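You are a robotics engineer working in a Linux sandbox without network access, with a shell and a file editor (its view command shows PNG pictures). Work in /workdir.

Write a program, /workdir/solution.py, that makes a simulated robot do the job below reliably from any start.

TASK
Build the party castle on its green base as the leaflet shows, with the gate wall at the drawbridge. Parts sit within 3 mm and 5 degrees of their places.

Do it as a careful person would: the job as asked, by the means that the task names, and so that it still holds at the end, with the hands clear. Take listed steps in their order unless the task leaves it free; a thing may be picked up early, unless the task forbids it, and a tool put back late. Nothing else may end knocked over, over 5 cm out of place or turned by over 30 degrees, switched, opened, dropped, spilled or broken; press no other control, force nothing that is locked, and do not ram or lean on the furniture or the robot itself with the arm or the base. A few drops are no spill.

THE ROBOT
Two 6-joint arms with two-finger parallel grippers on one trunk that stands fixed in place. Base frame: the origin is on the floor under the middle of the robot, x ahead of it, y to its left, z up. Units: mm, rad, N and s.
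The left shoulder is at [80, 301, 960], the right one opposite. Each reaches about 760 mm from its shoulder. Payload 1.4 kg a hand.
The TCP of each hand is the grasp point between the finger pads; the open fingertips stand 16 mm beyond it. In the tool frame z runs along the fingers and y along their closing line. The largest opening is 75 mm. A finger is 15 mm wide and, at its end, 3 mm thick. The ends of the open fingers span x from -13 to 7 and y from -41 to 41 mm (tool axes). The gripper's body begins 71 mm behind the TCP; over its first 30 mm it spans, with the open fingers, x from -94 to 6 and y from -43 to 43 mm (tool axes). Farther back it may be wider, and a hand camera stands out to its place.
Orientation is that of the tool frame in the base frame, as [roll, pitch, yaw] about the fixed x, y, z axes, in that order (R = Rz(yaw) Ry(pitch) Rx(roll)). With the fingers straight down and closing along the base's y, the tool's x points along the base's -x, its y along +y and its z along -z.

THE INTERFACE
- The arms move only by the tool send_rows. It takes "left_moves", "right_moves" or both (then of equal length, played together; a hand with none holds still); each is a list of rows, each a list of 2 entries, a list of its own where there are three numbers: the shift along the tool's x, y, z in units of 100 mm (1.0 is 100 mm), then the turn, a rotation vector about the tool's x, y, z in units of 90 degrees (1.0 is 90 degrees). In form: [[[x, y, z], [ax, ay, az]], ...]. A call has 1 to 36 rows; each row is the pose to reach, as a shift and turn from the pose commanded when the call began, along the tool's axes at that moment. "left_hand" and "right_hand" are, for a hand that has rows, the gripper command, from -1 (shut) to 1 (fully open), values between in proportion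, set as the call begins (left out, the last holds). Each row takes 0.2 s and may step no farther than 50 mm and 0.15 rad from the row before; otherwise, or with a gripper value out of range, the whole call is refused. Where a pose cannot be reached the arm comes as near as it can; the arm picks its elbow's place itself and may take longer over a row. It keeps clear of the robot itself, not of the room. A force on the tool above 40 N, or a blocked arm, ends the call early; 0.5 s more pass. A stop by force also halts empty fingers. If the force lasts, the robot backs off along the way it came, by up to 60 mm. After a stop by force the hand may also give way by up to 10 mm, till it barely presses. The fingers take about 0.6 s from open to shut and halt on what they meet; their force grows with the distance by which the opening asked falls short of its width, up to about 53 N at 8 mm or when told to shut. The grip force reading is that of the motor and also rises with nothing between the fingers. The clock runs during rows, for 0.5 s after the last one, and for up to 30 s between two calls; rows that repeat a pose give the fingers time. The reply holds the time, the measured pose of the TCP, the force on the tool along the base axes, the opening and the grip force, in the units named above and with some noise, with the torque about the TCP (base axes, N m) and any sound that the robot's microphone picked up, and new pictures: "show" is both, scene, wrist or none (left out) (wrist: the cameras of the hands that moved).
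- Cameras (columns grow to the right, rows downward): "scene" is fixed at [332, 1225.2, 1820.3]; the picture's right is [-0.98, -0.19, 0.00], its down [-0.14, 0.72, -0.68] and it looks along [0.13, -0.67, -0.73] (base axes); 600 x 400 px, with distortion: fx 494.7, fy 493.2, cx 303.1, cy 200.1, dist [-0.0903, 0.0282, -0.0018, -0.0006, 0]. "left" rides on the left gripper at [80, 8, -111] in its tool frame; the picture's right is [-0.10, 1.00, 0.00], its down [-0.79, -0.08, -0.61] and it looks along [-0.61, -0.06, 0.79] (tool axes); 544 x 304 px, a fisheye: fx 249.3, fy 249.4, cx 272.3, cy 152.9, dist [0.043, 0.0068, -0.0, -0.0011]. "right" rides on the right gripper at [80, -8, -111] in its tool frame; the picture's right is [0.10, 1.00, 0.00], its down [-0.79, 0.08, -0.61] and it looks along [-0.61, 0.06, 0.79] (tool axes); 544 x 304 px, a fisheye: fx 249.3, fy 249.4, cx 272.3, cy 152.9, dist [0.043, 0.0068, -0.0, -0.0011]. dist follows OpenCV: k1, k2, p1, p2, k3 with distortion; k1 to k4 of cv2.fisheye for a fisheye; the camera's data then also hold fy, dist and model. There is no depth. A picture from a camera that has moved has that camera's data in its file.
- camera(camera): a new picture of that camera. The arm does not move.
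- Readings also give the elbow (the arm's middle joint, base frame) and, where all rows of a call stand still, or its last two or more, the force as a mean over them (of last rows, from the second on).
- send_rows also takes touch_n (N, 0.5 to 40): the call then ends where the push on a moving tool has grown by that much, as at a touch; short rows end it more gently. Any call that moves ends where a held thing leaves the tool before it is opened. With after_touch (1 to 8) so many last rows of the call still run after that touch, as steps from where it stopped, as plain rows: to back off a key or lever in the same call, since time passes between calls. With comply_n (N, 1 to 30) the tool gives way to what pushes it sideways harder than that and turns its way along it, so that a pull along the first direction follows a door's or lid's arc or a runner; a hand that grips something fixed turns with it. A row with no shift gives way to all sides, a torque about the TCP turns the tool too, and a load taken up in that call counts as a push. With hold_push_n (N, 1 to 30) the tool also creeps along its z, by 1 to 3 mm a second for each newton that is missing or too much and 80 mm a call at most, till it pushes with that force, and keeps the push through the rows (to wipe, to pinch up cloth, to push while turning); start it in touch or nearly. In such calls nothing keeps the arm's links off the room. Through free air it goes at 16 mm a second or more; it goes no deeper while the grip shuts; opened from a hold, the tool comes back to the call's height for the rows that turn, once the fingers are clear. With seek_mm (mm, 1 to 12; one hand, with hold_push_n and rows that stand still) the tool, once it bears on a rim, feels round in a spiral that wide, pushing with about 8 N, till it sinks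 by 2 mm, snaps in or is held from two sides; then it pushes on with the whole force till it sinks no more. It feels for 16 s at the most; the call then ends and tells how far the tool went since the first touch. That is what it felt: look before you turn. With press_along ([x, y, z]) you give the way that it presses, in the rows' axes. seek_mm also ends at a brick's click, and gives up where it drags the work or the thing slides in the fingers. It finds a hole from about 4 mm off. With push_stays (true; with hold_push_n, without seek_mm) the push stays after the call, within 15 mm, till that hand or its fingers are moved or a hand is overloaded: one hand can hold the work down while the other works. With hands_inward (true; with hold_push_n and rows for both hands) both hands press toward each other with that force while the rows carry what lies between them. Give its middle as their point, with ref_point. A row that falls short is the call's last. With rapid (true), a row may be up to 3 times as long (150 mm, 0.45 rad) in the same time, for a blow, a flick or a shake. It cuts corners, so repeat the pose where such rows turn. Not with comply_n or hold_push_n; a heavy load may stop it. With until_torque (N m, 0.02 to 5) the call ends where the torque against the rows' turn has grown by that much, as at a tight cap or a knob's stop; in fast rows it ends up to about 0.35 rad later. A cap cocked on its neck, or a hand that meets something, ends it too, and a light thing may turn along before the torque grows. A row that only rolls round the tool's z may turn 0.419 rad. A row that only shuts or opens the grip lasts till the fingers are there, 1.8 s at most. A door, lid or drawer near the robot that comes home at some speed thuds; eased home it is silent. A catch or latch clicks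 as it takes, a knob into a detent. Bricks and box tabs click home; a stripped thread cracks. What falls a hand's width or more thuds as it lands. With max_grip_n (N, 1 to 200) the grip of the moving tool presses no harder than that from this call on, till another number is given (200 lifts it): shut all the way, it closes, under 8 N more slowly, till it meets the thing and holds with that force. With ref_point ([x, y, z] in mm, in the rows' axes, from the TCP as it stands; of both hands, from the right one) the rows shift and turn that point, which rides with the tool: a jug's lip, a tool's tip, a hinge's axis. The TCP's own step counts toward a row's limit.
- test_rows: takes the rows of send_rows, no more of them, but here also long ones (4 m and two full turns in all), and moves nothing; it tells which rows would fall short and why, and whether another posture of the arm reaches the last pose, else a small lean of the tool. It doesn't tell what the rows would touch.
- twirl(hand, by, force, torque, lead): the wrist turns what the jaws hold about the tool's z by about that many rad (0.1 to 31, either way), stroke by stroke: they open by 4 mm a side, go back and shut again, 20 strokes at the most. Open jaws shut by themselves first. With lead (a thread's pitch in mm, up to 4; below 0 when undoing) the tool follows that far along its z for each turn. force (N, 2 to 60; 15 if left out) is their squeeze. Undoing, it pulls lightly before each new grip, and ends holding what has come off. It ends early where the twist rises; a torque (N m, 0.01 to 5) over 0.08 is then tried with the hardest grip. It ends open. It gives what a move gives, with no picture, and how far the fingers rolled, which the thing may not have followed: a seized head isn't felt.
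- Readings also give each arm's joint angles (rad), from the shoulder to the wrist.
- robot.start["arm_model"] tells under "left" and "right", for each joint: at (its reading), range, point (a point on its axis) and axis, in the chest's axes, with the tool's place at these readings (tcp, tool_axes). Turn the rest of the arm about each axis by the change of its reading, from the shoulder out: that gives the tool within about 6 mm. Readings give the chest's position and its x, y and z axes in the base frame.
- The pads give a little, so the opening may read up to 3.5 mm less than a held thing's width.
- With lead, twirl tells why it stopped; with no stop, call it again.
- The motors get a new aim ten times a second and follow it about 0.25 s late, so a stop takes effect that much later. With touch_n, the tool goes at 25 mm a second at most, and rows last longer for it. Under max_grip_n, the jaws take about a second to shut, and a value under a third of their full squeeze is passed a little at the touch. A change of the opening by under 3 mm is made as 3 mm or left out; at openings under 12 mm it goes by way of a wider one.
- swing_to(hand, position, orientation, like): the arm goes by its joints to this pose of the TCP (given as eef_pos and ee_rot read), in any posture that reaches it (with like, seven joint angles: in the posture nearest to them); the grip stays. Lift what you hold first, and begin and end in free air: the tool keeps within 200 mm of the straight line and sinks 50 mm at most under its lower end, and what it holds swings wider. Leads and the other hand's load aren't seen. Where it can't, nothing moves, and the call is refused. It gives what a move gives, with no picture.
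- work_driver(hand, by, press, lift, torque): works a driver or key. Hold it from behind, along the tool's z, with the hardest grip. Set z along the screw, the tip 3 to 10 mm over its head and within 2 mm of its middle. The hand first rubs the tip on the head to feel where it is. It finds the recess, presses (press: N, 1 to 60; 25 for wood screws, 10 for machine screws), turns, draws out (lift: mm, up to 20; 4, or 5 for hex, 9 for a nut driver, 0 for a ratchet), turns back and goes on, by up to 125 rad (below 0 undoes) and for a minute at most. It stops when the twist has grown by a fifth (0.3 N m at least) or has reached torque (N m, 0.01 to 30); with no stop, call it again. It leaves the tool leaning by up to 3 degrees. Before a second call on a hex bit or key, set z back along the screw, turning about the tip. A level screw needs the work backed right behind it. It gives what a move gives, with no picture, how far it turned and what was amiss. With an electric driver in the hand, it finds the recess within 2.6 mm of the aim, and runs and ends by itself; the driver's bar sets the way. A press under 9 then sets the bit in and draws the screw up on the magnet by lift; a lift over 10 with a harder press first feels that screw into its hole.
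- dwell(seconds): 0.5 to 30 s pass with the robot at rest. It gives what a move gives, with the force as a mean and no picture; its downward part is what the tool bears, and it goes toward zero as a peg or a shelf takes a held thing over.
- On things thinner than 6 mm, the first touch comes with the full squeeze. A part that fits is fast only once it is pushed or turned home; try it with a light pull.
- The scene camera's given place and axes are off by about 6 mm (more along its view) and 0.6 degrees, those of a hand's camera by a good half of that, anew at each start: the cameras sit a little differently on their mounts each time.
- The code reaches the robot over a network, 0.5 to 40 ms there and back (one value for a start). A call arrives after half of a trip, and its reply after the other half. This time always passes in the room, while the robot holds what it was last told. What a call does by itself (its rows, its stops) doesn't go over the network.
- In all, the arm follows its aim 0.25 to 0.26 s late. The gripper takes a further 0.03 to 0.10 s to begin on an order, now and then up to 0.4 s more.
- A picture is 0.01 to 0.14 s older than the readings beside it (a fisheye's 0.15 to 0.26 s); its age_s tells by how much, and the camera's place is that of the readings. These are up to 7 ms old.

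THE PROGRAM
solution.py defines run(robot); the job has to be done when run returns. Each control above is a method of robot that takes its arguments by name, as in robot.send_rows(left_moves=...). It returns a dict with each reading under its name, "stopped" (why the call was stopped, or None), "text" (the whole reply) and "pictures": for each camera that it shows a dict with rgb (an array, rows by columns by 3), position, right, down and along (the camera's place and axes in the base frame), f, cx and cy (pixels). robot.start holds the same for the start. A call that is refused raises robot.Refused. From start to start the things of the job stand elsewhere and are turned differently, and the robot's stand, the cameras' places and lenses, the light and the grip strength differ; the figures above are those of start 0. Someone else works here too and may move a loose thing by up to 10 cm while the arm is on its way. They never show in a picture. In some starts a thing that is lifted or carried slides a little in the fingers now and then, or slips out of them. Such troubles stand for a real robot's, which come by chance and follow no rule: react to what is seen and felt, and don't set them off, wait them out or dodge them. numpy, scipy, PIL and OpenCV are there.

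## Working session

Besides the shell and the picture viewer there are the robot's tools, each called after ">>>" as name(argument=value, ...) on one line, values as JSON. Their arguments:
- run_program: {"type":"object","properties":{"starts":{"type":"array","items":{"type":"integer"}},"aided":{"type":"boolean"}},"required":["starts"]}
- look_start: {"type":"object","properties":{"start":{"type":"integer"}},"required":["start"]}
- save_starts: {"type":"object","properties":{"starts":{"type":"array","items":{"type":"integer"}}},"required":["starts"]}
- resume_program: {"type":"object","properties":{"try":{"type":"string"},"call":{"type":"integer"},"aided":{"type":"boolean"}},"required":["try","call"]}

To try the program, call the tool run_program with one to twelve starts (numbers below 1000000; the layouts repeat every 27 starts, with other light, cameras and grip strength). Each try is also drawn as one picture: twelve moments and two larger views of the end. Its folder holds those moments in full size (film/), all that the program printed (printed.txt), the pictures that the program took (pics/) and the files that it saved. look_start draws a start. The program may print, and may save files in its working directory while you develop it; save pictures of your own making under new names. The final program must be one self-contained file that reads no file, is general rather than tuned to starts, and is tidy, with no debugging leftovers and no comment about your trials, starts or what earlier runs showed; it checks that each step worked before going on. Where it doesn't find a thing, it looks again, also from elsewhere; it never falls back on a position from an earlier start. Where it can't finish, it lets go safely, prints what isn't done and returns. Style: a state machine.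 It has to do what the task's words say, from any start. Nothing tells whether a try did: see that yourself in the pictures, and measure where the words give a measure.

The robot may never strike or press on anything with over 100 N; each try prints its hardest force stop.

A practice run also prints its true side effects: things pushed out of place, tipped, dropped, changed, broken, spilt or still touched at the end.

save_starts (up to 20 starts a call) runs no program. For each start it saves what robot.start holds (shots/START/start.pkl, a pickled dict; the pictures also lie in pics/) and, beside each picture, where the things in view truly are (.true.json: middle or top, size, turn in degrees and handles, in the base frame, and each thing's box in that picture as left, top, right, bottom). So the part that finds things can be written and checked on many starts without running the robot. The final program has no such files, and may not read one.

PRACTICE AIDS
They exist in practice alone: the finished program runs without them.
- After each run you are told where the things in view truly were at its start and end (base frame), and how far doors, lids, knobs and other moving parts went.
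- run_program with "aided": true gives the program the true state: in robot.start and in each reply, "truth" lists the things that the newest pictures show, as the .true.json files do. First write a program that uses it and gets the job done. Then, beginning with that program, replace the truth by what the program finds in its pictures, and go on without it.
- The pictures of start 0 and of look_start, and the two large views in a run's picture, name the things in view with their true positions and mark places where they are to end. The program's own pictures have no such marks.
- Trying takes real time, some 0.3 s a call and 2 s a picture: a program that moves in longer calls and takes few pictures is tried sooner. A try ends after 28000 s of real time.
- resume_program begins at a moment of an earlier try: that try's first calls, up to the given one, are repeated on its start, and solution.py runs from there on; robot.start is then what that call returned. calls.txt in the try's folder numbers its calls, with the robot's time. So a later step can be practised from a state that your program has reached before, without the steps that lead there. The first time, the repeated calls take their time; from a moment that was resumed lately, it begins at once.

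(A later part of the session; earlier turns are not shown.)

```bash
cd /workdir && cat src/f_space.py src/g_driver.py
```

```text
# ---------------------------------------------------------------- free space

ROOMY = 22.0  # the clearance that free moves keep, in mm
CRUISE = 865.0  # long moves stay above this height if they can, clear of things that have been moved unseen
LIMB_RADII = (40, 46, 42, 42)
TOUCH = 3.0  # fingertips may come so much nearer to the table and the boards than to other things
TABLE_TOP = Body(frame((0, 0, TABLE - TOUCH)), Shape([box((-500, 1500), (-1500, 1500), (-100, 0))]))
TRUNK = [Body(np.eye(4), Shape([box((-200, 172), (-436, 436), (700, 864)), box((-200, 40), (-170, 170), (700, 1250))]))] + [
    Body(frame(hub(sign)), Shape([turned([(52, -120), (52, 45)], 12)])) for sign in SIDES.values()]


def clustered(balls, size=32):
    """Splits balls (x, y, z, radius) into equally long groups of near neighbours."""
    if len(balls) <= size:
        return [balls[np.arange(size) % len(balls)]]
    order = np.argsort(balls[:, np.ptp(balls[:, :3], axis=0).argmax()], kind="stable")
    half = size * math.ceil(len(balls) / size / 2)
    return clustered(balls[order[:half]], size) + clustered(balls[order[half:]], size)


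def skin_balls(solids, spacing, radius):
    points = np.vstack([solid.skin(spacing)[0] for solid in solids])
    return np.column_stack([points, np.full(len(points), radius)])


@functools.lru_cache(maxsize=None)
def hand_balls(sign, opening):
    """The hand as groups of balls: fine at the fingertips, coarser and with more to spare farther back."""
    solids = hand_shape(opening).solids
    pieces = [(solids[i:i + 1], spacing, radius) for finger in (0, 4)
              for i, spacing, radius in ((finger, 4.5, 0), (finger + 1, 7, 1.5), (finger + 2, 10, 3), (finger + 3, 13, 4))]
    pieces += [(solids[8:], 15, 6), (wrist_shape(sign).solids[:1], 24, 9), (wrist_shape(sign).solids[1:], 14, 5)]
    return np.array([group for piece in pieces for group in clustered(skin_balls(*piece))])


@functools.lru_cache(maxsize=None)
def part_balls(shape):
    return np.array(clustered(skin_balls([Solid(shape.corners)], 9, 0)))


class Space:
    """Tells how far a hand, what it holds and its arm are from a set of bodies."""

    def __init__(self, arm, bodies, opening, load=None):
        """`load` is the held part as a body in the tool frame."""
        self.arm, self.bodies = arm, bodies
        self.balls = hand_balls(arm.sign, 3 * math.ceil(min(opening, FULL_OPENING) / 3))
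        if load:
            held = part_balls(load.shape).copy()
            held[..., :3] = apply(load.pose, held[..., :3])
            self.balls = np.vstack([self.balls, held])
        self.centres = (self.balls[..., :3].min(1) + self.balls[..., :3].max(1)) / 2
        self.radii = (norm(self.balls[..., :3] - self.centres[:, None]) + self.balls[..., 3]).max(1)

    def hand_clearance(self, tools, bodies, most):
        """The least distance of the hand from some bodies for each of some tool poses, up to `most`."""
        least = np.full(len(tools), most, float)
        centres = self.centres @ tools[:, :3, :3].transpose(0, 2, 1) + tools[:, None, :3, 3]
        low, high = centres.min(1) - self.radii.max() - most, centres.max(1) + self.radii.max() + most
        for body in bodies:
            corners = body.corners
            near = np.flatnonzero((low < corners.max(0)).all(1) & (high > corners.min(0)).all(1) & (least > -10))
            if not len(near):
                continue
            rough = body.distance(centres[near].reshape(-1, 3)).reshape(len(near), -1) - self.radii
            poses, groups = np.nonzero(rough < least[near, None])
            if len(poses):
                poses, balls = near[poses], self.balls[groups]
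                points = balls[..., :3] @ tools[poses, :3, :3].transpose(0, 2, 1) + tools[poses, None, :3, 3]
                np.minimum.at(least, poses, (body.distance(points.reshape(-1, 3)).reshape(len(poses), -1) - balls[..., 3]).min(1))
        return least

    def clearance(self, postures, most=ROOMY):
        """The same for postures, with the forearm too; the hand keeps off the robot's own body as the readings have it."""
        postures = np.asarray(postures)
        calibration = self.arm.calibration
        tools, places = links(self.arm.sign, postures - calibration.offsets)
        least = np.minimum(self.hand_clearance(calibration.forward(postures), self.bodies, most), self.hand_clearance(tools, TRUNK, most))
        shoulder, elbow, pitch, roll, motor = np.moveaxis(places, 1, 0)
        beads = np.stack([elbow + (pitch - elbow) * share for share in np.linspace(0, 1, 8)] + [(pitch + roll) / 2, motor], 1)
        low, high = beads.min((0, 1)) - LIMB_RADII[1] - most, beads.max((0, 1)) + LIMB_RADII[1] + most
        for body in self.bodies:
            corners = body.corners
            if (low < corners.max(0)).all() and (high > corners.min(0)).all():
                distances = body.distance(beads.reshape(-1, 3)).reshape(len(beads), -1)
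                least = np.minimum(least, distances.min(1) - LIMB_RADII[1])
        centres = self.centres @ tools[:, :3, :3].transpose(0, 2, 1) + (tools[:, :3, 3] - shoulder)[:, None]
        upper = (elbow - shoulder)[:, None]
        shares = np.clip((centres * upper).sum(2) / UPPER_ARM ** 2, 0, 1)
        return np.minimum(least, (norm(centres - shares[..., None] * upper) - self.radii).min(1) - LIMB_RADII[0] - 5)


def travel(sign, postures):
    """How far the hand has gone at each posture of a path, in mm, with turns counted by the hand's far end."""
    tools = forward(sign, postures)
    cosines = ((tools[1:, :3, :3] * tools[:-1, :3, :3]).sum((1, 2)) - 1) / 2
    steps = np.maximum(norm(np.diff(tools[:, :3, 3], axis=0)), 330 * np.arccos(np.clip(cosines, -1, 1)))
    return np.concatenate([[0], np.cumsum(steps + 1e-9)])


def filled(sign, postures, spacing):
    """A path through the postures in even steps of the joints."""
    path = [postures[0]]
    for start, end in itertools.pairwise(postures):
        count = math.ceil(travel(sign, np.linspace(start, end, 5))[-1] / spacing)
        path += list(np.linspace(start, end, count + 1)[1:])


def stride(postures, start):
    """A rough measure of the way from `start` to each posture, in mm."""
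    return norm((postures - start) * [450, 450, 350, 280, 250, 250])


def route(space, start, goal, chance):
    """A path between two postures and its clearances, or None; it may begin and end close to things."""
    sign, calibration = space.arm.sign, space.arm.calibration
    first, last = space.clearance([start, goal])

    def raised(posture, height):
        return np.maximum(posture - np.array([0, 1.0, 0.25, -0.6, 0, 0]) * height / 450, LOWEST + 0.02)

    def drawn_in(posture):
        return np.concatenate([posture[:1], space.arm.parked[1:4], posture[4:]])

    ends = calibration.forward(np.array([start, goal]))
    lowest = (space.centres @ ends[:, 2, :3].T + ends[:, 2, 3] - space.radii[:, None]).min(0)
    wanted = np.maximum(CRUISE - lowest, 0) * (norm(ends[0, :2, 3] - ends[1, :2, 3]) > 120)
    heights = sorted(itertools.product((0, 45, 100, 170), repeat=2), key=lambda pair: abs(pair - 1.15 * wanted).sum())
    detours = [[raised(start, up), raised(goal, down)] for up, down in heights]
    detours += [[raised(start, up), drawn_in(start), drawn_in(goal), raised(goal, up)] for up in (60, 150)]
    detours += [[via + chance.normal(0, 0.05 + k / 600, 6) for via in detours[chance.integers(1, len(detours))]]
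                for k in range(250)]
    for vias in detours:
        if calibration.leeway(np.array(vias)).min() < min(0, *calibration.leeway(np.array([start, goal]))):
            continue
        path = filled(sign, [start, *vias, goal], 14)
        gone = travel(sign, path)
        needed = np.minimum(ROOMY, np.minimum(first + 0.12 * gone, last + 0.12 * (gone[-1] - gone))) - 1.5
        if (space.clearance(path[2::5]) >= needed[2::5]).all() if len(path) > 2 else True:
            clearances = space.clearance(path, 2 * ROOMY)
            if (clearances >= needed).all():
                return path, clearances
    return None


def lookouts(arm, target, nearest, farthest, chance, count=4000):
    """Random postures that have a point in clear view above the fingers, and the camera's place in each."""
    mount = arm.calibration.mount
    bearing = math.atan2(*(target - hub(arm.sign))[1::-1])
    axes = tool_axes(bearing + chance.uniform(-2, 2, count), chance.uniform(-45, 65, count) * DEG)
    axes = axes @ turns(0, chance.uniform(-0.5, 0.5, count))
    spots = unit(np.column_stack([chance.uniform(-0.55, 0.55, count), chance.uniform(-0.45, -0.1, count), np.ones(count)]))
    eyes = target - (axes @ mount[:3, :3] @ spots[..., None])[..., 0] * chance.uniform(nearest, farthest, (count, 1))
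    tools = np.tile(np.eye(4), (count, 1, 1))
    tools[:, :3, :3], tools[:, :3, 3] = axes, eyes - axes @ mount[:3, 3]
    postures = arm.calibration.backward(tools)
    kept = (arm.calibration.leeway(postures) > 0.08) & (eyes[:, 2] > target[2])
    return postures[kept], eyes[kept]


# ---------------------------------------------------------------- driving an arm

DRAG = np.array([7.5, 21.0, 15.0, 13.0, 11.5, 11.5]) * 1e-3  # how far a moving joint trails its aim
DROOP = np.array([0.0, 3.0, 4.0, 0.0, 0.0, 0.0]) * 1e-3  # how far it hangs beyond its aim in the mean
SWING = np.array([9.5, 0.0, 17.0, -17.0, 17.0, 15.0]) * 1e-3  # the size of the swings that shake a joint loose
SCATTER = np.array([1.8, 0.0, 3.5, 2.0, 1.3, 1.4]) * 1e-3  # how far from its aim a shaken joint comes to rest
SHOULDER, WIND = np.eye(6)[1], 0.026  # the joint that lowers the hand, and the lead with which it just moves
ROW_LIMIT, ROW_SHIFT, ROW_TURN = 36, 48.0, 0.14


class Trouble(Exception):
    """A step did not work, and things may no longer be where they were."""


class Arm:
    """One arm with its gripper and camera. Postures are true joint angles unless they are named `read` or `aim`."""

    def __init__(self, robot, side):
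        self.robot, self.side, self.sign = robot, side, SIDES[side]
        self.note(robot.start)
        self.aim = self.read
        self.adrift = True  # whether the robot may be commanded to another pose than that of the aim
        self.picture = robot.start["pictures"][side]
        self.given_mount = inverse(forward(self.sign, self.read)) @ camera_pose(self.picture)
        self.calibration = Calibration(self.sign, self.given_mount)
        self.parked = backward(self.sign, frame((250, 390 * self.sign, 1020), tool_axes(0.4 * self.sign, 0.1)))
        self.other = None  # the other arm
        self.load = None  # the part in the fingers
        self.hold = self.first_hold = None  # its pose in the tool frame, now and when it was taken
        self.release = None  # the opening at which to let it go

    def note(self, reply):
        axes = Rotation.from_euler("xyz", reply[self.side + "_ee_rot"]).as_matrix()
        self.read = backward(self.sign, frame(reply[self.side + "_eef_pos"], axes))
        self.opening = min(max(reply[self.side + "_grip_width"], 0.0), FULL_OPENING)
        self.force = np.array(reply[self.side + "_contact_force"])

    @property
    def strain(self):
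        return np.clip(self.aim - self.read, -2.5 * DRAG, 2.5 * DRAG)

    @property
    def joints(self):
        return self.calibration.true_joints(self.read, self.strain)

    @property
    def tool(self):
        return self.calibration.forward(self.joints)

    def bodies(self, joints=None, opening=None):
        """The arm as it stands, or as it would in another posture, for what it obstructs and hides."""
        joints = self.joints if joints is None else joints
        tool = self.calibration.forward(joints)
        places = apply(self.calibration.root, links(self.sign, joints)[1])
        return [Body(tool, hand_shape(round(self.opening if opening is None else opening))), Body(tool, wrist_shape(self.sign)),
                *(limb(start, end, radius) for start, end, radius in zip(places, places[1:], LIMB_RADII))]

    def synchronise(self):
        """Makes the pose that the robot is commanded to known, by commanding the one it stands at."""
        tool = forward(self.sign, self.read)
        with contextlib.suppress(self.robot.Refused):
            reply = self.robot.swing_to(hand=self.side, position=tool[:3, 3].tolist(),
                                        orientation=Rotation.from_matrix(tool[:3, :3]).as_euler("xyz").tolist())
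            self.aim, self.adrift = self.read, bool(reply["stopped"])
            self.note(reply)

    def send(self, aims, opening=None, **options):
        """Plays motor aims as rows, filling in more where a step is too long."""
        rows, last = [], self.aim
        for aim in aims:
            step = difference(forward(self.sign, aim), forward(self.sign, last))
            count = math.ceil(max(1.0, 1.04 * norm(step[:3]) / ROW_SHIFT, 1.04 * norm(step[3:]) / ROW_TURN))
            rows += [last + (aim - last) * (k + 1) / count for k in range(count)]
            last = aim
        if opening is not None:
            options[self.side + "_hand"] = float(np.clip(2 * opening / FULL_OPENING - 1, -1, 1))
        for first in range(0, len(rows), ROW_LIMIT):
            batch = np.array(rows[first:first + ROW_LIMIT])
            steps = inverse(forward(self.sign, self.aim)) @ forward(self.sign, batch)
            moves = [[(step[:3, 3] / 100).tolist(), (rotvec(step[:3, :3]) / (math.pi / 2)).tolist()] for step in steps]
            reply = self.robot.send_rows(**{self.side + "_moves": moves}, **options)
            self.note(reply)
            fault = reply["stopped"] or next((line for line in reply["text"].splitlines() if "out of reach" in line), None)
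            self.aim = self.read if fault else batch[-1]
            if self.load:
                self.load.pose = self.tool @ self.hold
            if fault:
                self.adrift = True
                raise Trouble(fault)

    def aim_for(self, joints, way=0.0):
        """The motor aims that bring the joints to these angles when they come moving in this way (-1 to 1 each)."""
        return joints - self.calibration.bias(joints) - DROOP + DRAG * way

    def follow(self, path, pace, **options):
        """Goes along a path at `pace` mm a row (one value, or one for each posture), leading each joint by its drag."""
        gone = travel(self.sign, path)
        pace = np.minimum(pace, 12 + 0.9 * np.minimum(gone, gone[-1] - gone))
        times = np.concatenate([[0], np.cumsum(np.diff(gone) * 2 / (pace[1:] + pace[:-1]))])
        moments = np.linspace(0, times[-1], math.ceil(times[-1]) + 1)
        rows = np.stack([np.interp(moments, times, angles) for angles in path.T], -1)
        ways = np.clip(np.diff(rows, axis=0) / 6e-4, -1, 1)
        aims = list(self.aim_for(rows[1:], ways))
        self.send(aims + aims[-1:] * 2 + [self.aim_for(rows[-1], 0.6 * ways[-1])], **options)

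    def line(self, tool, pace, **options):
        """Takes the tool straight to a pose."""
        start = self.tool
        step = difference(tool, start)
        path = self.calibration.backward(np.array([nudge(start, step * share) for share in np.linspace(0, 1, 9)]))
        if self.calibration.leeway(path).min() < -0.1:
            raise Trouble("a straight move is out of reach")
        self.follow(path, pace, **options)

    def trim(self, tool):
        """Edges the joints that are off toward a pose nearby."""
        goal = self.calibration.backward(tool)
        for _ in range(6):
            miss = np.nan_to_num(goal - self.joints)
            off, way = abs(miss) > [0.0022, 0.002, 0.0025, 0.004, 0.005, 0.01], np.sign(miss)
            if not off.any():
                break
            lead = np.maximum(way * (self.aim + DROOP - self.read), 0.6 * DRAG) + np.clip(0.8 * abs(miss), 0.003, 0.015)
            aim = np.where(off, self.read - DROOP + way * np.minimum(lead, 2.5 * DRAG), self.aim)
            self.send([(self.aim + aim) / 2, aim, aim])

    def shake_to(self, joints):
        """Comes to a posture from above, with the other joints swinging ever less about it, so that they end unstrained."""
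        centre = self.aim_for(joints)
        leads = [-0.03 - WIND] * 3 + list(np.linspace(WIND - 0.03, WIND, 7))
        self.send([centre + SWING * size * (-1) ** (k + 1) + SHOULDER * lead
                   for k, (size, lead) in enumerate(zip(np.linspace(2.4, 0.5, 10), leads))]
                  + [centre + SHOULDER * WIND, centre + SHOULDER * WIND / 2])

    def shake(self, centre, chosen):
        """Shakes only the chosen joints to new aims; friction holds the others."""
        centre = np.where(chosen, centre, self.aim)
        self.send([centre + SWING * chosen * size * (-1) ** (k + 1) for k, size in enumerate(np.linspace(1.9, 0.6, 16))]
                  + [centre] * 2)

    def dip(self, angle):
        """Lowers the hand by the shoulder alone, and presses a little if it doesn't get there."""
        goal, start = self.read[1] + angle, self.aim + SHOULDER * (self.read - DROOP - self.aim)
        self.send([start + SHOULDER * (WIND + angle * share) for share in (0.25, 0.5, 0.75, 1, 1)])
        for _ in range(3):
            if goal - self.read[1] > 0.0025:
                self.send([self.aim + SHOULDER * min(goal - self.read[1], 0.008)] * 2)

    def slopes(self):
        """How the held part's pose changes with each joint's angle."""
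        poses = self.calibration.forward(self.joints + 1e-4 * np.vstack([np.zeros(6), np.eye(6)])) @ self.hold
        return np.array([difference(pose, poses[0]) for pose in poses[1:]]).T * 1e4

    def dipped(self, height):
        """The angle of the dip that brings the held part to a height, and the part's pose then."""
        angle, rate, back = 0.0, self.slopes()[2, 1], inverse(self.tool) @ self.load.pose
        for _ in range(4):
            pose = self.calibration.forward(self.joints + SHOULDER * angle) @ back
            angle += (height - pose[2, 3]) / rate
        return angle, pose

    def grip(self, opening, rows=4, **options):
        self.send([self.aim] * rows, opening, **options)

    def gripper(self):
        """The hand as its own camera has it."""
        return Body(inverse(self.calibration.mount), hand_shape(round(self.opening)))

    def camera(self, joints):
        return Camera(self.picture, self.calibration.forward(joints) @ self.calibration.mount, self.gripper(), TRUNK)

    def look(self):
        self.picture = self.robot.camera(camera=self.side)["pictures"][self.side]
        view = View(self.picture, self.calibration.camera(self.read, self.strain), self.gripper(), TRUNK + self.other.bodies())
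        view.arm, view.read, view.strain = self, self.read, self.strain
        return view


def finest_step(slopes, miss, play):
    """Which of the light joints to shake, and by how much, so that the least is left of a miss when the shoulder has dipped.
    Each joint that is shaken adds its scatter. None if they can't make up for the miss."""
    plans = []
    for swing, pitch, roll, twist in list(itertools.product((False, True), repeat=4))[1:]:
        chosen = np.array([swing, False, False, pitch, roll, twist])
        used = slopes * (chosen + SHOULDER)
        step = np.linalg.solve(used.T @ used + 4 * np.eye(6), -used.T @ miss)
        left = used @ step + miss
        plans.append((left @ left + ((used * SCATTER) ** 2).sum(), abs(left).max(), chosen, step * chosen))
    usable = [plan for plan in plans if plan[1] < 0.75 * play and abs(plan[3]).max() < 0.04]
    return min(usable, key=lambda plan: plan[0])[2:] if usable else (None, None)
```

```bash
cd /workdir && cat src/b_shapes.py src/c_vision.py
```

```text
# ---------------------------------------------------------------- shapes

# Colours as log(red / green) and log(blue / green), how far they may be washed out or deepened
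# (as shares of that), how far they may stray sideways, and the range of their brightness.
PAINTS = {
    "green": (-0.66, -0.74, 0.45, 2.5, 0.30, 10, 300),
    "brown": (0.52, -0.42, 0.65, 2.0, 0.20, 10, 300),
    "purple": (0.42, 0.76, 0.45, 2.0, 0.22, 10, 300),
    "blue": (-0.60, 0.52, 0.50, 2.5, 0.25, 10, 300),
    "pink": (0.55, 0.28, 0.50, 2.0, 0.17, 30, 300),
    "yellow": (0.15, -1.05, 0.62, 2.0, 0.20, 45, 300),
    "gold": (0.15, -1.05, 0.33, 2.0, 0.24, 40, 300),  # yellow as it may look at a glancing angle
    "wood": (0.17, -0.40, 0.62, 1.6, 0.11, 45, 300),
    "cream": (0.05, -0.15, 0.15, 1.75, 0.10, 55, 300),
    "ivory": (0.05, -0.15, 0.0, 2.6, 0.13, 45, 300),  # cream as it may look near the wooden table
    "violet": (0.42, 0.76, 0.08, 2.0, 0.26, 10, 300),  # purple as a small patch of it may look
    "grey": (-0.03, 0.07, -0.4, 3.5, 0.10, 48, 300),
    "stone": (-0.10, 0.0, -0.7, 2.2, 0.16, 38, 300),  # grey as it may look in shade and in the light of its neighbours
    "black": (0.01, -0.01, -12.0, 12.0, 0.15, -10, 95),
    "board": (0.19, -0.07, 0.3, 2.0, 0.10, 15, 130),
}
PAINT_NAMES = list(PAINTS)
PAINT_TABLE = np.array(list(PAINTS.values()), np.float32)
OUTLINE, DARKER = -1, -2  # what lies beyond an edge, where that is not a paint


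class Solid:
    """A convex piece of a thing."""

    def __init__(self, corners, paint=None, bevel=0.0):
        self.corners = np.asarray(corners, float)
        self.paint, self.bevel = paint, bevel
        self.hull = ConvexHull(self.corners)
        self.planes = np.unique(self.hull.equations.round(5), axis=0)

    def edges(self):
        """Yields the ends of each edge and the normals of its two faces."""
        hull = self.hull
        for i, neighbours in enumerate(hull.neighbors):
            for k, j in enumerate(neighbours):
                first, second = hull.equations[i, :3], hull.equations[j, :3]
                if j > i and first @ second < 0.9999:
                    yield *self.corners[np.delete(hull.simplices[i], k)], first, second

    def skin(self, spacing):
        """Points all over the surface, with their normals."""
        points, normals = [], []
        for simplex, plane in zip(self.hull.simplices, self.hull.equations):
            a, b, c = self.corners[simplex]
            n = math.ceil(max(norm(a - b), norm(b - c), norm(c - a)) / spacing * 1.5)
            shares = np.array([(i, j, n - i - j) for i in range(n + 1) for j in range(n + 1 - i)]) / n
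            points.append(shares @ [a, b, c])
            normals.append(np.tile(plane[:3], (len(shares), 1)))
        points, normals = np.vstack(points), np.vstack(normals)
        kept = np.unique(np.round(points / spacing), axis=0, return_index=True)[1]
        return points[kept], normals[kept]


def box(xs, ys, zs, paint=None, bevel=0.0):
    return Solid(list(itertools.product(xs, ys, zs)), paint, bevel)


def circle(radius, z, count):
    return [(radius * math.cos(a), radius * math.sin(a), z) for a in np.arange(count) * 2 * math.pi / count]


def turned(profile, count, paint=None):
    return Solid([corner for radius, z in profile for corner in circle(radius, z, count)], paint)


class Mark:
    """Lines on a face, running anticlockwise round a patch of paint, or with that paint on their left."""

    def __init__(self, corners, normal, inside, beyond, closed=True):
        corners = np.asarray(corners, float)
        self.lines = list(zip(corners, np.roll(corners, -1, 0)))[:None if closed else -1]
        self.normal, self.inside, self.beyond = np.asarray(normal, float), inside, beyond


class Shape:
    """A rigid thing: solids that hide and obstruct, and the edges by which it is found in pictures."""

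    def __init__(self, solids, marks=(), spacing=2.5, hull=None, motley=False):
        """The outline is that of the painted solids, or that of `hull` if one is given; `motley` ones show against each other."""
        self.solids, self.motley = solids, motley
        self.corners = np.vstack([solid.corners for solid in solids])
        self.centre = (self.corners.min(0) + self.corners.max(0)) / 2
        self.radius = norm(self.corners - self.centre).max()
        self.planes = np.vstack([solid.planes for solid in solids]).astype(np.float32)
        self.starts = np.cumsum([0] + [len(solid.planes) for solid in solids[:-1]])
        rows = []
        for solid in [hull] if hull else solids:
            if solid.paint:
                rows += [self.edge_rows(a, b, first, second, solid.bevel, solid.paint, OUTLINE, spacing)
                         for a, b, first, second in solid.edges()]
        for mark in marks:
            rows += [self.edge_rows(a, b, mark.normal, mark.normal, 0, mark.inside, mark.beyond, spacing)
                     for a, b in mark.lines]
        self.edges = np.vstack(rows) if rows else np.zeros((0, 15))

    @staticmethod
    def edge_rows(start, end, first, second, bevel, inside, beyond, spacing):
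        points = along(start, end, spacing, 1.0)
        paints = [PAINT_NAMES.index(paint) if paint in PAINTS else paint for paint in (inside, beyond)]
        common = np.concatenate([unit(end - start), first, second, [bevel], paints])
        return np.hstack([points, np.tile(common, (len(points), 1))])

    def distance(self, points):
        """How far points lie outside (a little short near corners); negative inside."""
        heights = self.planes[:, :3] @ np.asarray(points, np.float32).T + self.planes[:, 3:]
        return np.maximum.reduceat(heights, self.starts).min(0)

    def hides(self, eye, points, grow=0.0):
        """Whether the shape, grown by so much, lies between the eye and each point."""
        rays = points - eye
        share = np.clip((rays @ (self.centre - eye)) / (rays * rays).sum(1), 0, 1)
        near = norm(eye + share[:, None] * rays - self.centre) < self.radius + 2 * abs(grow)
        hidden = np.zeros(len(points), bool)
        if near.any():
            height = (self.planes[:, :3] @ eye + self.planes[:, 3] - grow).astype(np.float32)[:, None]
            slope = self.planes[:, :3] @ rays[near].astype(np.float32).T
            crossing = -height / np.where(abs(slope) < 1e-6, 1e-6, slope)
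            enter = np.maximum.reduceat(np.where(slope <= -1e-6, crossing, 0), self.starts)
            leave = np.minimum.reduceat(np.where(slope <= -1e-6, 1, crossing), self.starts)
            hidden[near] = (np.maximum(enter, 0) < np.minimum(leave, 1)).any(0)
        return hidden

    def visible_edges(self, eye):
        """Edge points that the eye sees: places, directions, outward directions and the paints on both sides.
        A flat face that is seen almost edge on mirrors the room, and its far edges are left out."""
        rays = unit(self.edges[:, :3] - eye)
        first, second = (self.edges[:, 6:9] * rays).sum(1), (self.edges[:, 9:12] * rays).sum(1)
        outline = self.edges[:, 14] == OUTLINE
        glancing = (np.minimum(first, second) > -0.08) & ((self.edges[:, 6:9] * self.edges[:, 9:12]).sum(1) < 0.5)
        kept = np.where(outline, (first * second < 0) & ~glancing, first < -0.2) & (abs((self.edges[:, 3:6] * rays).sum(1)) < 0.96)
        rows, rays, outline = self.edges[kept], rays[kept], outline[kept]
        normals = rows[:, 6:9] + rows[:, 9:12]
        outward = unit(cross(rays, rows[:, 3:6]))
        outward[outline] *= np.sign((outward * normals).sum(1))[outline, None]
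        points = rows[:, :3] + rows[:, 12:13] * (outward - normals)
        beside = rows[:, :3] + 1.0 * outward + (0 if self.motley else 400) * rays
        kept = ~self.hides(eye, np.where(outline[:, None], beside, points - 1.5 * rays))
        return points[kept], rows[kept, 3:6], outward[kept], rows[kept, 13:15].astype(int)


def rectangle(xs, ys, z=0.0):
    return [(xs[0], ys[0], z), (xs[1], ys[0], z), (xs[1], ys[1], z), (xs[0], ys[1], z)]


# The castle as the leaflet shows it, in the frame of the base's top; the drawbridge points along -y.
SOCKETS = [(-70, -65), (70, -65), (70, 75), (-70, 75)]
SOCKET_HALF, SOCKET_DEPTH, BASE_HEIGHT = 22.7, 8.0, 18.0
TOWER_HALF, TOWER_HEIGHT, PEG_HEIGHT = 22.0, 100.0, 10.0
GROOVE_HALF, GROOVE_DEPTH = 4.0, 6.0
WINDOW_MIDDLE, WINDOW_HALF, WINDOW_HEIGHTS = 13.0, 3.0, (66.0, 84.0)
WALL_HALF, WALL_THICK, WALL_HEIGHT, GATE_HEIGHT = 53.0, 6.0, 62.0, 78.0
MERLON, MERLON_HEIGHT = 106 / 7, 8.0
ROOF_RADIUS, ROOF_SKIRT, ROOF_HEIGHT, ROOF_TOP, ROOF_HOLE = 27.0, 13.0, 54.0, 6.75, 3.8
POLE_RADIUS, FLAG_HEIGHT, PENNANT_LENGTH, PENNANT_HEIGHT = 2.5, 62.0, 34.5, 22.0

# The boards that the walls and the flags come on, in frames on the table under their middles.
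BOARD_HEIGHT, BOARD_ROW = 9.0, (-93, -31, 31, 93)
RACK_PLACES = [standing(x, 55, BOARD_HEIGHT, -math.pi / 2) for x in BOARD_ROW]
STAND_PLACES = [standing(x, -80, 7, -math.pi / 2) for x in BOARD_ROW]

# The leaflet leans back from its lower edge, which lies along y; it is known by two of its green pictures.
PAGE = turn(Y, 30 * DEG) @ turn(Z, -math.pi / 2) @ turn(X, math.pi / 2)
PAGE_PATCHES = [rectangle((106.5, 195), (15, 109)), [(-197, 188, 0), (-143, 162, 0), (-106, 193, 0), (-158, 213, 0)]]


def base_shape():
    marks = [Mark(rectangle((x - SOCKET_HALF, x + SOCKET_HALF), (y - SOCKET_HALF, y + SOCKET_HALF))[::-1],
                  Z, "green", DARKER) for x, y in SOCKETS]
    marks.append(Mark(np.roll(rectangle((-18, 18), (-108.5, -69)), -1, 0), Z, "brown", "green", closed=False))
    xs, ys, heights = (-105, 105), (-110, 110), (-BASE_HEIGHT, 0)
    (left, front), (right, back) = SOCKETS[0], SOCKETS[2]

    def strips(low, first, second, high):
        return [(low, first - SOCKET_HALF), (first + SOCKET_HALF, second - SOCKET_HALF), (second + SOCKET_HALF, high)]

    solids = [box(xs, ys, (-BASE_HEIGHT, -SOCKET_DEPTH))]
    solids += [box(strip, ys, heights) for strip in strips(xs[0], left, right, xs[1])]
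    solids += [box(xs, strip, heights) for strip in strips(ys[0], front, back, ys[1])]
    return Shape(solids, marks, spacing=3.5, hull=box(xs, ys, heights, "green", 0.5))


def tower_shape():
    core, heights = TOWER_HALF - GROOVE_DEPTH, (0, TOWER_HEIGHT)
    top = TOWER_HEIGHT + PEG_HEIGHT
    solids = [box((-core, core), (-core, core), heights),
              turned([(6, TOWER_HEIGHT), (6, top - 1.5), (4.5, top)], 16)]
    marks = []
    for x, y in itertools.product((-1, 1), repeat=2):
        solids.append(box((x * GROOVE_HALF, x * TOWER_HALF), (y * GROOVE_HALF, y * TOWER_HALF), heights, "ivory", 0.5))
    for quarter in range(4):
        face = turn(Z, quarter * math.pi / 2) @ frame((0, -TOWER_HALF, 0)) @ turn(X, math.pi / 2)
        for side in (-1, 1):
            window = rectangle((side * WINDOW_MIDDLE - WINDOW_HALF, side * WINDOW_MIDDLE + WINDOW_HALF), WINDOW_HEIGHTS)
            marks.append(Mark(apply(face, window), face[:3, 2], "violet", "ivory"))
            rim = [(side * GROOVE_HALF, TOWER_HEIGHT - 2, 0), (side * GROOVE_HALF, 2, 0)][::side]
            marks.append(Mark(apply(face, rim), face[:3, 2], "ivory", DARKER, closed=False))
    return Shape(solids, marks)


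def wall_shape(height, paint):
    faces, top = (-WALL_THICK / 2, WALL_THICK / 2), height - MERLON_HEIGHT
    solids = [box((-WALL_HALF, WALL_HALF), faces, (0, top), paint, 0.4)]
    for left in np.linspace(-WALL_HALF, WALL_HALF - MERLON, 4):
        solids.append(box((left, left + MERLON), faces, (top - 2, height), paint, 0.4))
    return Shape(solids)


def roof_shape(paint):
    cone = turned([(ROOF_RADIUS, 0), (ROOF_RADIUS, ROOF_SKIRT), (ROOF_TOP, ROOF_HEIGHT)], 40, paint)
    return Shape([cone], [Mark(circle(ROOF_HOLE, ROOF_HEIGHT, 12)[::-1], Z, paint, DARKER)])


def flag_shape():
    outline = [(2, FLAG_HEIGHT - PENNANT_HEIGHT), (PENNANT_LENGTH, FLAG_HEIGHT - PENNANT_HEIGHT / 2), (2, FLAG_HEIGHT)]
    pennant = Solid([(x, y, z) for x, z in outline for y in (-1.5, 1.5)], "gold")
    return Shape([turned([(POLE_RADIUS, 0), (POLE_RADIUS, FLAG_HEIGHT)], 16, "wood"), pennant], spacing=1.5, motley=True)


def board_shape(fittings):
    return Shape([box((-139, 139), (-134, 134), (0, BOARD_HEIGHT), "board"), *fittings], spacing=5.0)


def leaflet_shape():
    corners = apply(PAGE, rectangle((-210, 210), (0, 297)))
    return Shape([Solid(np.vstack([corners, corners * [1, 1, 0]]))],
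                 [Mark(apply(PAGE, patch), PAGE[:3, 2], "green", "cream") for patch in PAGE_PATCHES], spacing=3.0)


SHAPES = {
    "rack": board_shape([box((x - 13, x + 13), (y - 8, y + 8), (0, 21)) for x in BOARD_ROW for y in (20, 90)]),
    "stand": board_shape([box((-115, 115), (-92, -68), (BOARD_HEIGHT, 27), "wood")]), "leaflet": leaflet_shape(),
    "base": base_shape(), "tower": tower_shape(), "flag": flag_shape(),
    "wall": wall_shape(WALL_HEIGHT, "stone"), "gate": wall_shape(GATE_HEIGHT, "pink"),
    "blue roof": roof_shape("blue"), "purple roof": roof_shape("purple"),
}


# ---------------------------------------------------------------- pictures and fitting


def ramp(values, level, width):
    return np.clip((values - level) / width + 0.5, 0, 1)


def likeness(colours, paint):
    """How much colours look like a paint (a row of PAINT_TABLE, or one for each), from 0 to 1."""
    red, blue, least, most, stray, darkest, brightest = np.moveaxis(paint, -1, 0)
    logs = np.log(np.maximum(colours, 0) + 4)
    a, b = logs[..., 0] - logs[..., 1], logs[..., 2] - logs[..., 1]
    size = np.hypot(red, blue)
    depth, aside = (a * red + b * blue) / size, abs(a * blue - b * red) / size
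    light = (colours[..., 0] + colours[..., 1] + colours[..., 2]) / 3
    soft = 0.04 + 0.2 * size
    return (ramp(depth, least * size, soft) * ramp(-depth, -most * size, soft) * ramp(-aside, -stray, 0.7 * stray)
            * ramp(light, darkest, 20) * ramp(-light, -brightest, 30))


class Body:
    """A shape, or a camera, at a pose."""

    def __init__(self, pose, shape=None):
        self.pose, self.shape = pose, shape

    def hides(self, eye, points, grow=0.0):
        back = inverse(self.pose)
        return self.shape.hides(apply(back, eye), apply(back, points), grow)

    def distance(self, points):
        return self.shape.distance((points - self.pose[:3, 3]) @ self.pose[:3, :3])

    @property
    def centre(self):
        return apply(self.pose, self.shape.centre)

    @property
    def corners(self):
        return apply(self.pose, self.shape.corners)


def camera_pose(picture):
    left, _, right = np.linalg.svd(np.array([picture["right"], picture["down"], picture["along"]], float).T)
    return frame(picture["position"], left @ right)


class Camera(Body):
    """A hand's fisheye camera at a pose; `gripper` is the hand in the camera's own frame."""

    def __init__(self, picture, pose, gripper, screens=()):
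        super().__init__(pose)
        self.size = np.array(np.shape(picture["rgb"])[1::-1])
        self.focal = np.array([picture["f"], picture["fy"]])
        self.middle = np.array([picture["cx"], picture["cy"]])
        self.lens = np.asarray(picture["dist"], float)
        self.gripper, self.screens = gripper, list(screens)

    def stretch(self, angle):
        square = angle * angle
        return 1 + square * (self.lens[0] + square * (self.lens[1] + square * (self.lens[2] + square * self.lens[3])))

    def project(self, points):
        local = (np.asarray(points, float) - self.pose[:3, 3]) @ self.pose[:3, :3]
        radius = np.hypot(local[..., 0], local[..., 1]) + 1e-9
        angle = np.minimum(np.arctan2(radius, local[..., 2]), 1.6)
        return local[..., :2] * (angle * self.stretch(angle) / radius)[..., None] * self.focal + self.middle

    def local_rays(self, pixels):
        flat = (np.asarray(pixels, float) - self.middle) / self.focal
        radius = angle = norm(flat) + 1e-12
        for _ in range(5):
            angle = radius / self.stretch(angle)
        return np.concatenate([flat * (np.sin(angle) / radius)[..., None], np.cos(angle)[..., None]], -1)

    def rays(self, pixels):
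        return self.local_rays(pixels) @ self.pose[:3, :3].T

    def on_level(self, pixels, height):
        rays = self.rays(pixels)
        return self.pose[:3, 3] + rays * ((height - self.pose[2, 3]) / np.minimum(rays[..., 2], -1e-3))[..., None]

    def contains(self, pixels, border=3):
        inside = ((pixels > border) & (pixels < self.size - 1 - border)).all(-1)
        return inside & (norm(pixels - self.middle) < 1.08 * self.focal[0])

    def unhidden(self, points, others, grow=2.0):
        """Which points are in the picture with none of the other bodies in front."""
        seen = self.contains(self.project(points))
        eye = self.pose[:3, 3]
        short = points - unit(points - eye) * 2 * grow
        for body in itertools.chain([Body(self.pose @ self.gripper.pose, self.gripper.shape)], self.screens, others):
            if seen.any():
                seen[seen] = ~body.hides(eye, short[seen], grow)
        return seen


class View(Camera):
    """A hand camera's picture, balanced on the gripper's grey."""

    def __init__(self, picture, pose, gripper, screens=()):
        super().__init__(picture, pose, gripper, screens)
        rgb = np.asarray(picture["rgb"], np.float32)
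        grey = rgb[-22:-4, 215:330].mean((0, 1)) + 4
        self.image = cv2.GaussianBlur(rgb * (grey.mean() / grey), (0, 0), 0.6)

    def open_pixels(self):
        """The pixels that the camera's own hand leaves free."""
        mask = np.zeros(self.image.shape[:2], np.uint8)
        for solid in self.gripper.shape.solids:
            outline = self.project(apply(self.pose @ self.gripper.pose, solid.skin(15)[0]))
            cv2.fillConvexPoly(mask, cv2.convexHull(np.round(outline).astype(np.int32)), 1)
        return cv2.dilate(mask, np.ones((7, 7))) == 0

    def shows(self, points):
        pixels = self.project(points)
        columns, rows = np.moveaxis(np.clip(np.round(pixels), 0, self.size - 1).astype(int), -1, 0)
        return self.contains(pixels) & self.open_pixels[rows, columns]

    def colours(self, pixels):
        pixels = np.asarray(pixels, np.float32)
        return cv2.remap(self.image, pixels[..., 0], pixels[..., 1], cv2.INTER_CUBIC, borderMode=cv2.BORDER_REPLICATE)


class Sighting:
    """The edges of one body in one picture: where they should be, and where they are found."""

    def __init__(self, view, body, others=()):
        self.view, self.body = view, body
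        eye = apply(inverse(body.pose), view.pose[:3, 3])
        edges = body.shape.visible_edges(eye)
        seen = view.unhidden(apply(body.pose, edges[0]), [other for other in others if other is not body])
        self.points, self.directions, self.outward, self.paints = (values[seen] for values in edges)
        self.found = np.zeros(len(self.points), bool)
        self.normals = np.zeros((len(self.points), 3))

    def search(self, reach):
        """Looks across each edge, up to `reach` pixels to either side, for the step in colour that belongs to it."""
        if not len(self.points):
            return
        view, pose = self.view, self.body.pose
        pixels, ahead, outside = view.project(apply(pose, [self.points, self.points + 0.1 * self.directions,
                                                           self.points + 0.1 * self.outward]))
        tangent = unit(ahead - pixels)
        across = tangent[:, ::-1] * [1, -1]
        across *= np.sign(((outside - pixels) * across).sum(1))[:, None]
        steps = np.arange(-reach - 2.5, reach + 2.6, 0.5)
        lines = pixels[:, None] + steps[:, None] * across[:, None]
        colours = (view.colours(lines + 0.6 * tangent[:, None]) + view.colours(lines - 0.6 * tangent[:, None])) / 2
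        slope = norm(colours[:, 2:] - colours[:, :-2])[:, 3:-3]
        inner, outer, steps = colours[:, :-8], colours[:, 8:], steps[4:-4]
        inside, beyond = self.paints[:, :1], self.paints[:, 1:]
        fitting = np.where(beyond == OUTLINE, 1 - 0.7 * likeness(outer, PAINT_TABLE[inside]),
                           np.where(beyond == DARKER, ramp(inner[..., 1] / (outer[..., 1] + 1), 1.1, 0.12),
                                    0.3 + 0.7 * likeness(outer, PAINT_TABLE[beyond])))
        merit = likeness(inner, PAINT_TABLE[inside]) * fitting * np.minimum(slope / 12, 1)
        peaks = (slope[:, 1:-1] >= slope[:, 2:]) & (slope[:, 1:-1] > slope[:, :-2]) & (merit[:, 1:-1] > 0.2)
        merit = merit[:, 1:-1] * peaks * np.exp(-(steps[1:-1] / (reach + 1)) ** 2)
        rows, best = np.arange(len(merit)), merit.argmax(1) + 1
        before, peak, after = (slope[rows, best + k] for k in (-1, 0, 1))
        offset = steps[best] + 0.25 * (before - after) / np.minimum(before - 2 * peak + after, -1e-6)
        edge = pixels + across * np.clip(offset, -reach - 1, reach + 1)[:, None]
        self.found = (merit[rows, best - 1] > 0) & view.contains(edge)
        rays = view.local_rays(edge)
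        normals = unit(cross(rays, view.local_rays(edge + tangent)))
        self.normals = normals * np.sign((normals * (view.local_rays(edge + across) - rays)).sum(1))[:, None]

    def misses(self):
        """The misses in pixels at the edges found, and how they change with steps of the body and of the camera."""
        points = apply(self.body.pose, self.points[self.found])
        rays = points - self.view.pose[:3, 3]
        normals = self.normals[self.found] @ self.view.pose[:3, :3].T * (self.view.focal[0] / norm(rays))[:, None]
        return ((normals * rays).sum(1), np.hstack([normals, cross(points - self.body.pose[:3, 3], normals)]),
                -np.hstack([normals, cross(rays, normals)]))

    def agreeing(self, limit=1.0):
        return int((abs(self.misses()[0]) < limit).sum())


def spread(shift, angle):
    """The weight matrix for standard errors in mm and in degrees, each one number or three."""
    return np.diag(np.concatenate([np.broadcast_to(shift, 3), np.broadcast_to(angle, 3) * DEG]) ** -2.0)


class Belief:
    """What is known of a body's pose beforehand, by itself or relative to another body."""

    def __init__(self, body, weight, pose=None, anchor=None):
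        self.body, self.weight, self.anchor = body, weight, anchor
        self.pose = body.pose if pose is None else pose

    def miss(self):
        """The miss, and how it changes with a step of each body that it ties."""
        if self.anchor is None:
            return difference(self.body.pose, self.pose), [(self.body, np.eye(6))]
        lever = -np.eye(6)
        lever[:3, 3:] = cross(np.eye(3), self.body.pose[:3, 3] - self.anchor.pose[:3, 3])
        return difference(self.body.pose, self.anchor.pose @ self.pose), [(self.body, np.eye(6)), (self.anchor, lever)]


def adjust(sightings, beliefs, scale):
    """Moves the bodies that have beliefs so that the edges found fit best; returns each one's covariance."""
    bodies = list(dict.fromkeys(belief.body for belief in beliefs))
    slots = {body: slice(6 * i, 6 * i + 6) for i, body in enumerate(bodies)}
    for _ in range(3):
        normal, gradient = np.zeros((6 * len(bodies),) * 2), np.zeros(6 * len(bodies))
        terms = []
        for belief in beliefs:
            miss, slopes = belief.miss()
            terms.append((miss, [(body, slope, belief.weight @ slope) for body, slope in slopes]))
        for sighting in sightings:
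            miss, by_body, by_view = sighting.misses()
            weight = (1 / (1 + (miss / scale) ** 2) / (1.5 * scale) ** 2)[:, None]
            terms.append((miss, [(sighting.body, by_body, weight * by_body), (sighting.view, by_view, weight * by_view)]))
        for miss, slopes in terms:
            slopes = [entry for entry in slopes if entry[0] in slots]
            for body, _, weighted in slopes:
                gradient[slots[body]] += weighted.T @ miss
                for other, slope, _ in slopes:
                    normal[slots[body], slots[other]] += weighted.T @ slope
        covariance = np.linalg.inv(normal)
        step = -covariance @ gradient
        for body, slot in slots.items():
            body.pose = nudge(body.pose, step[slot])
    return {body: covariance[slot, slot] for body, slot in slots.items()}


def fit(views, bodies, beliefs, others=(), reaches=(8, 4, 2, 1.5)):
    """Fits bodies (and cameras) to pictures, from coarse to fine; returns the sightings and the covariances."""
    everything = list(dict.fromkeys([*bodies, *others]))
    for stage, reach in enumerate(reaches):
        if stage == 0 or reaches[stage - 1] > 3:
            sightings = [Sighting(view, body, everything) for view in views for body in bodies]
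        for sighting in sightings:
            sighting.search(reach)
        covariances = adjust(sightings, beliefs, max(0.35, reach / 4))
    return sightings, covariances
```

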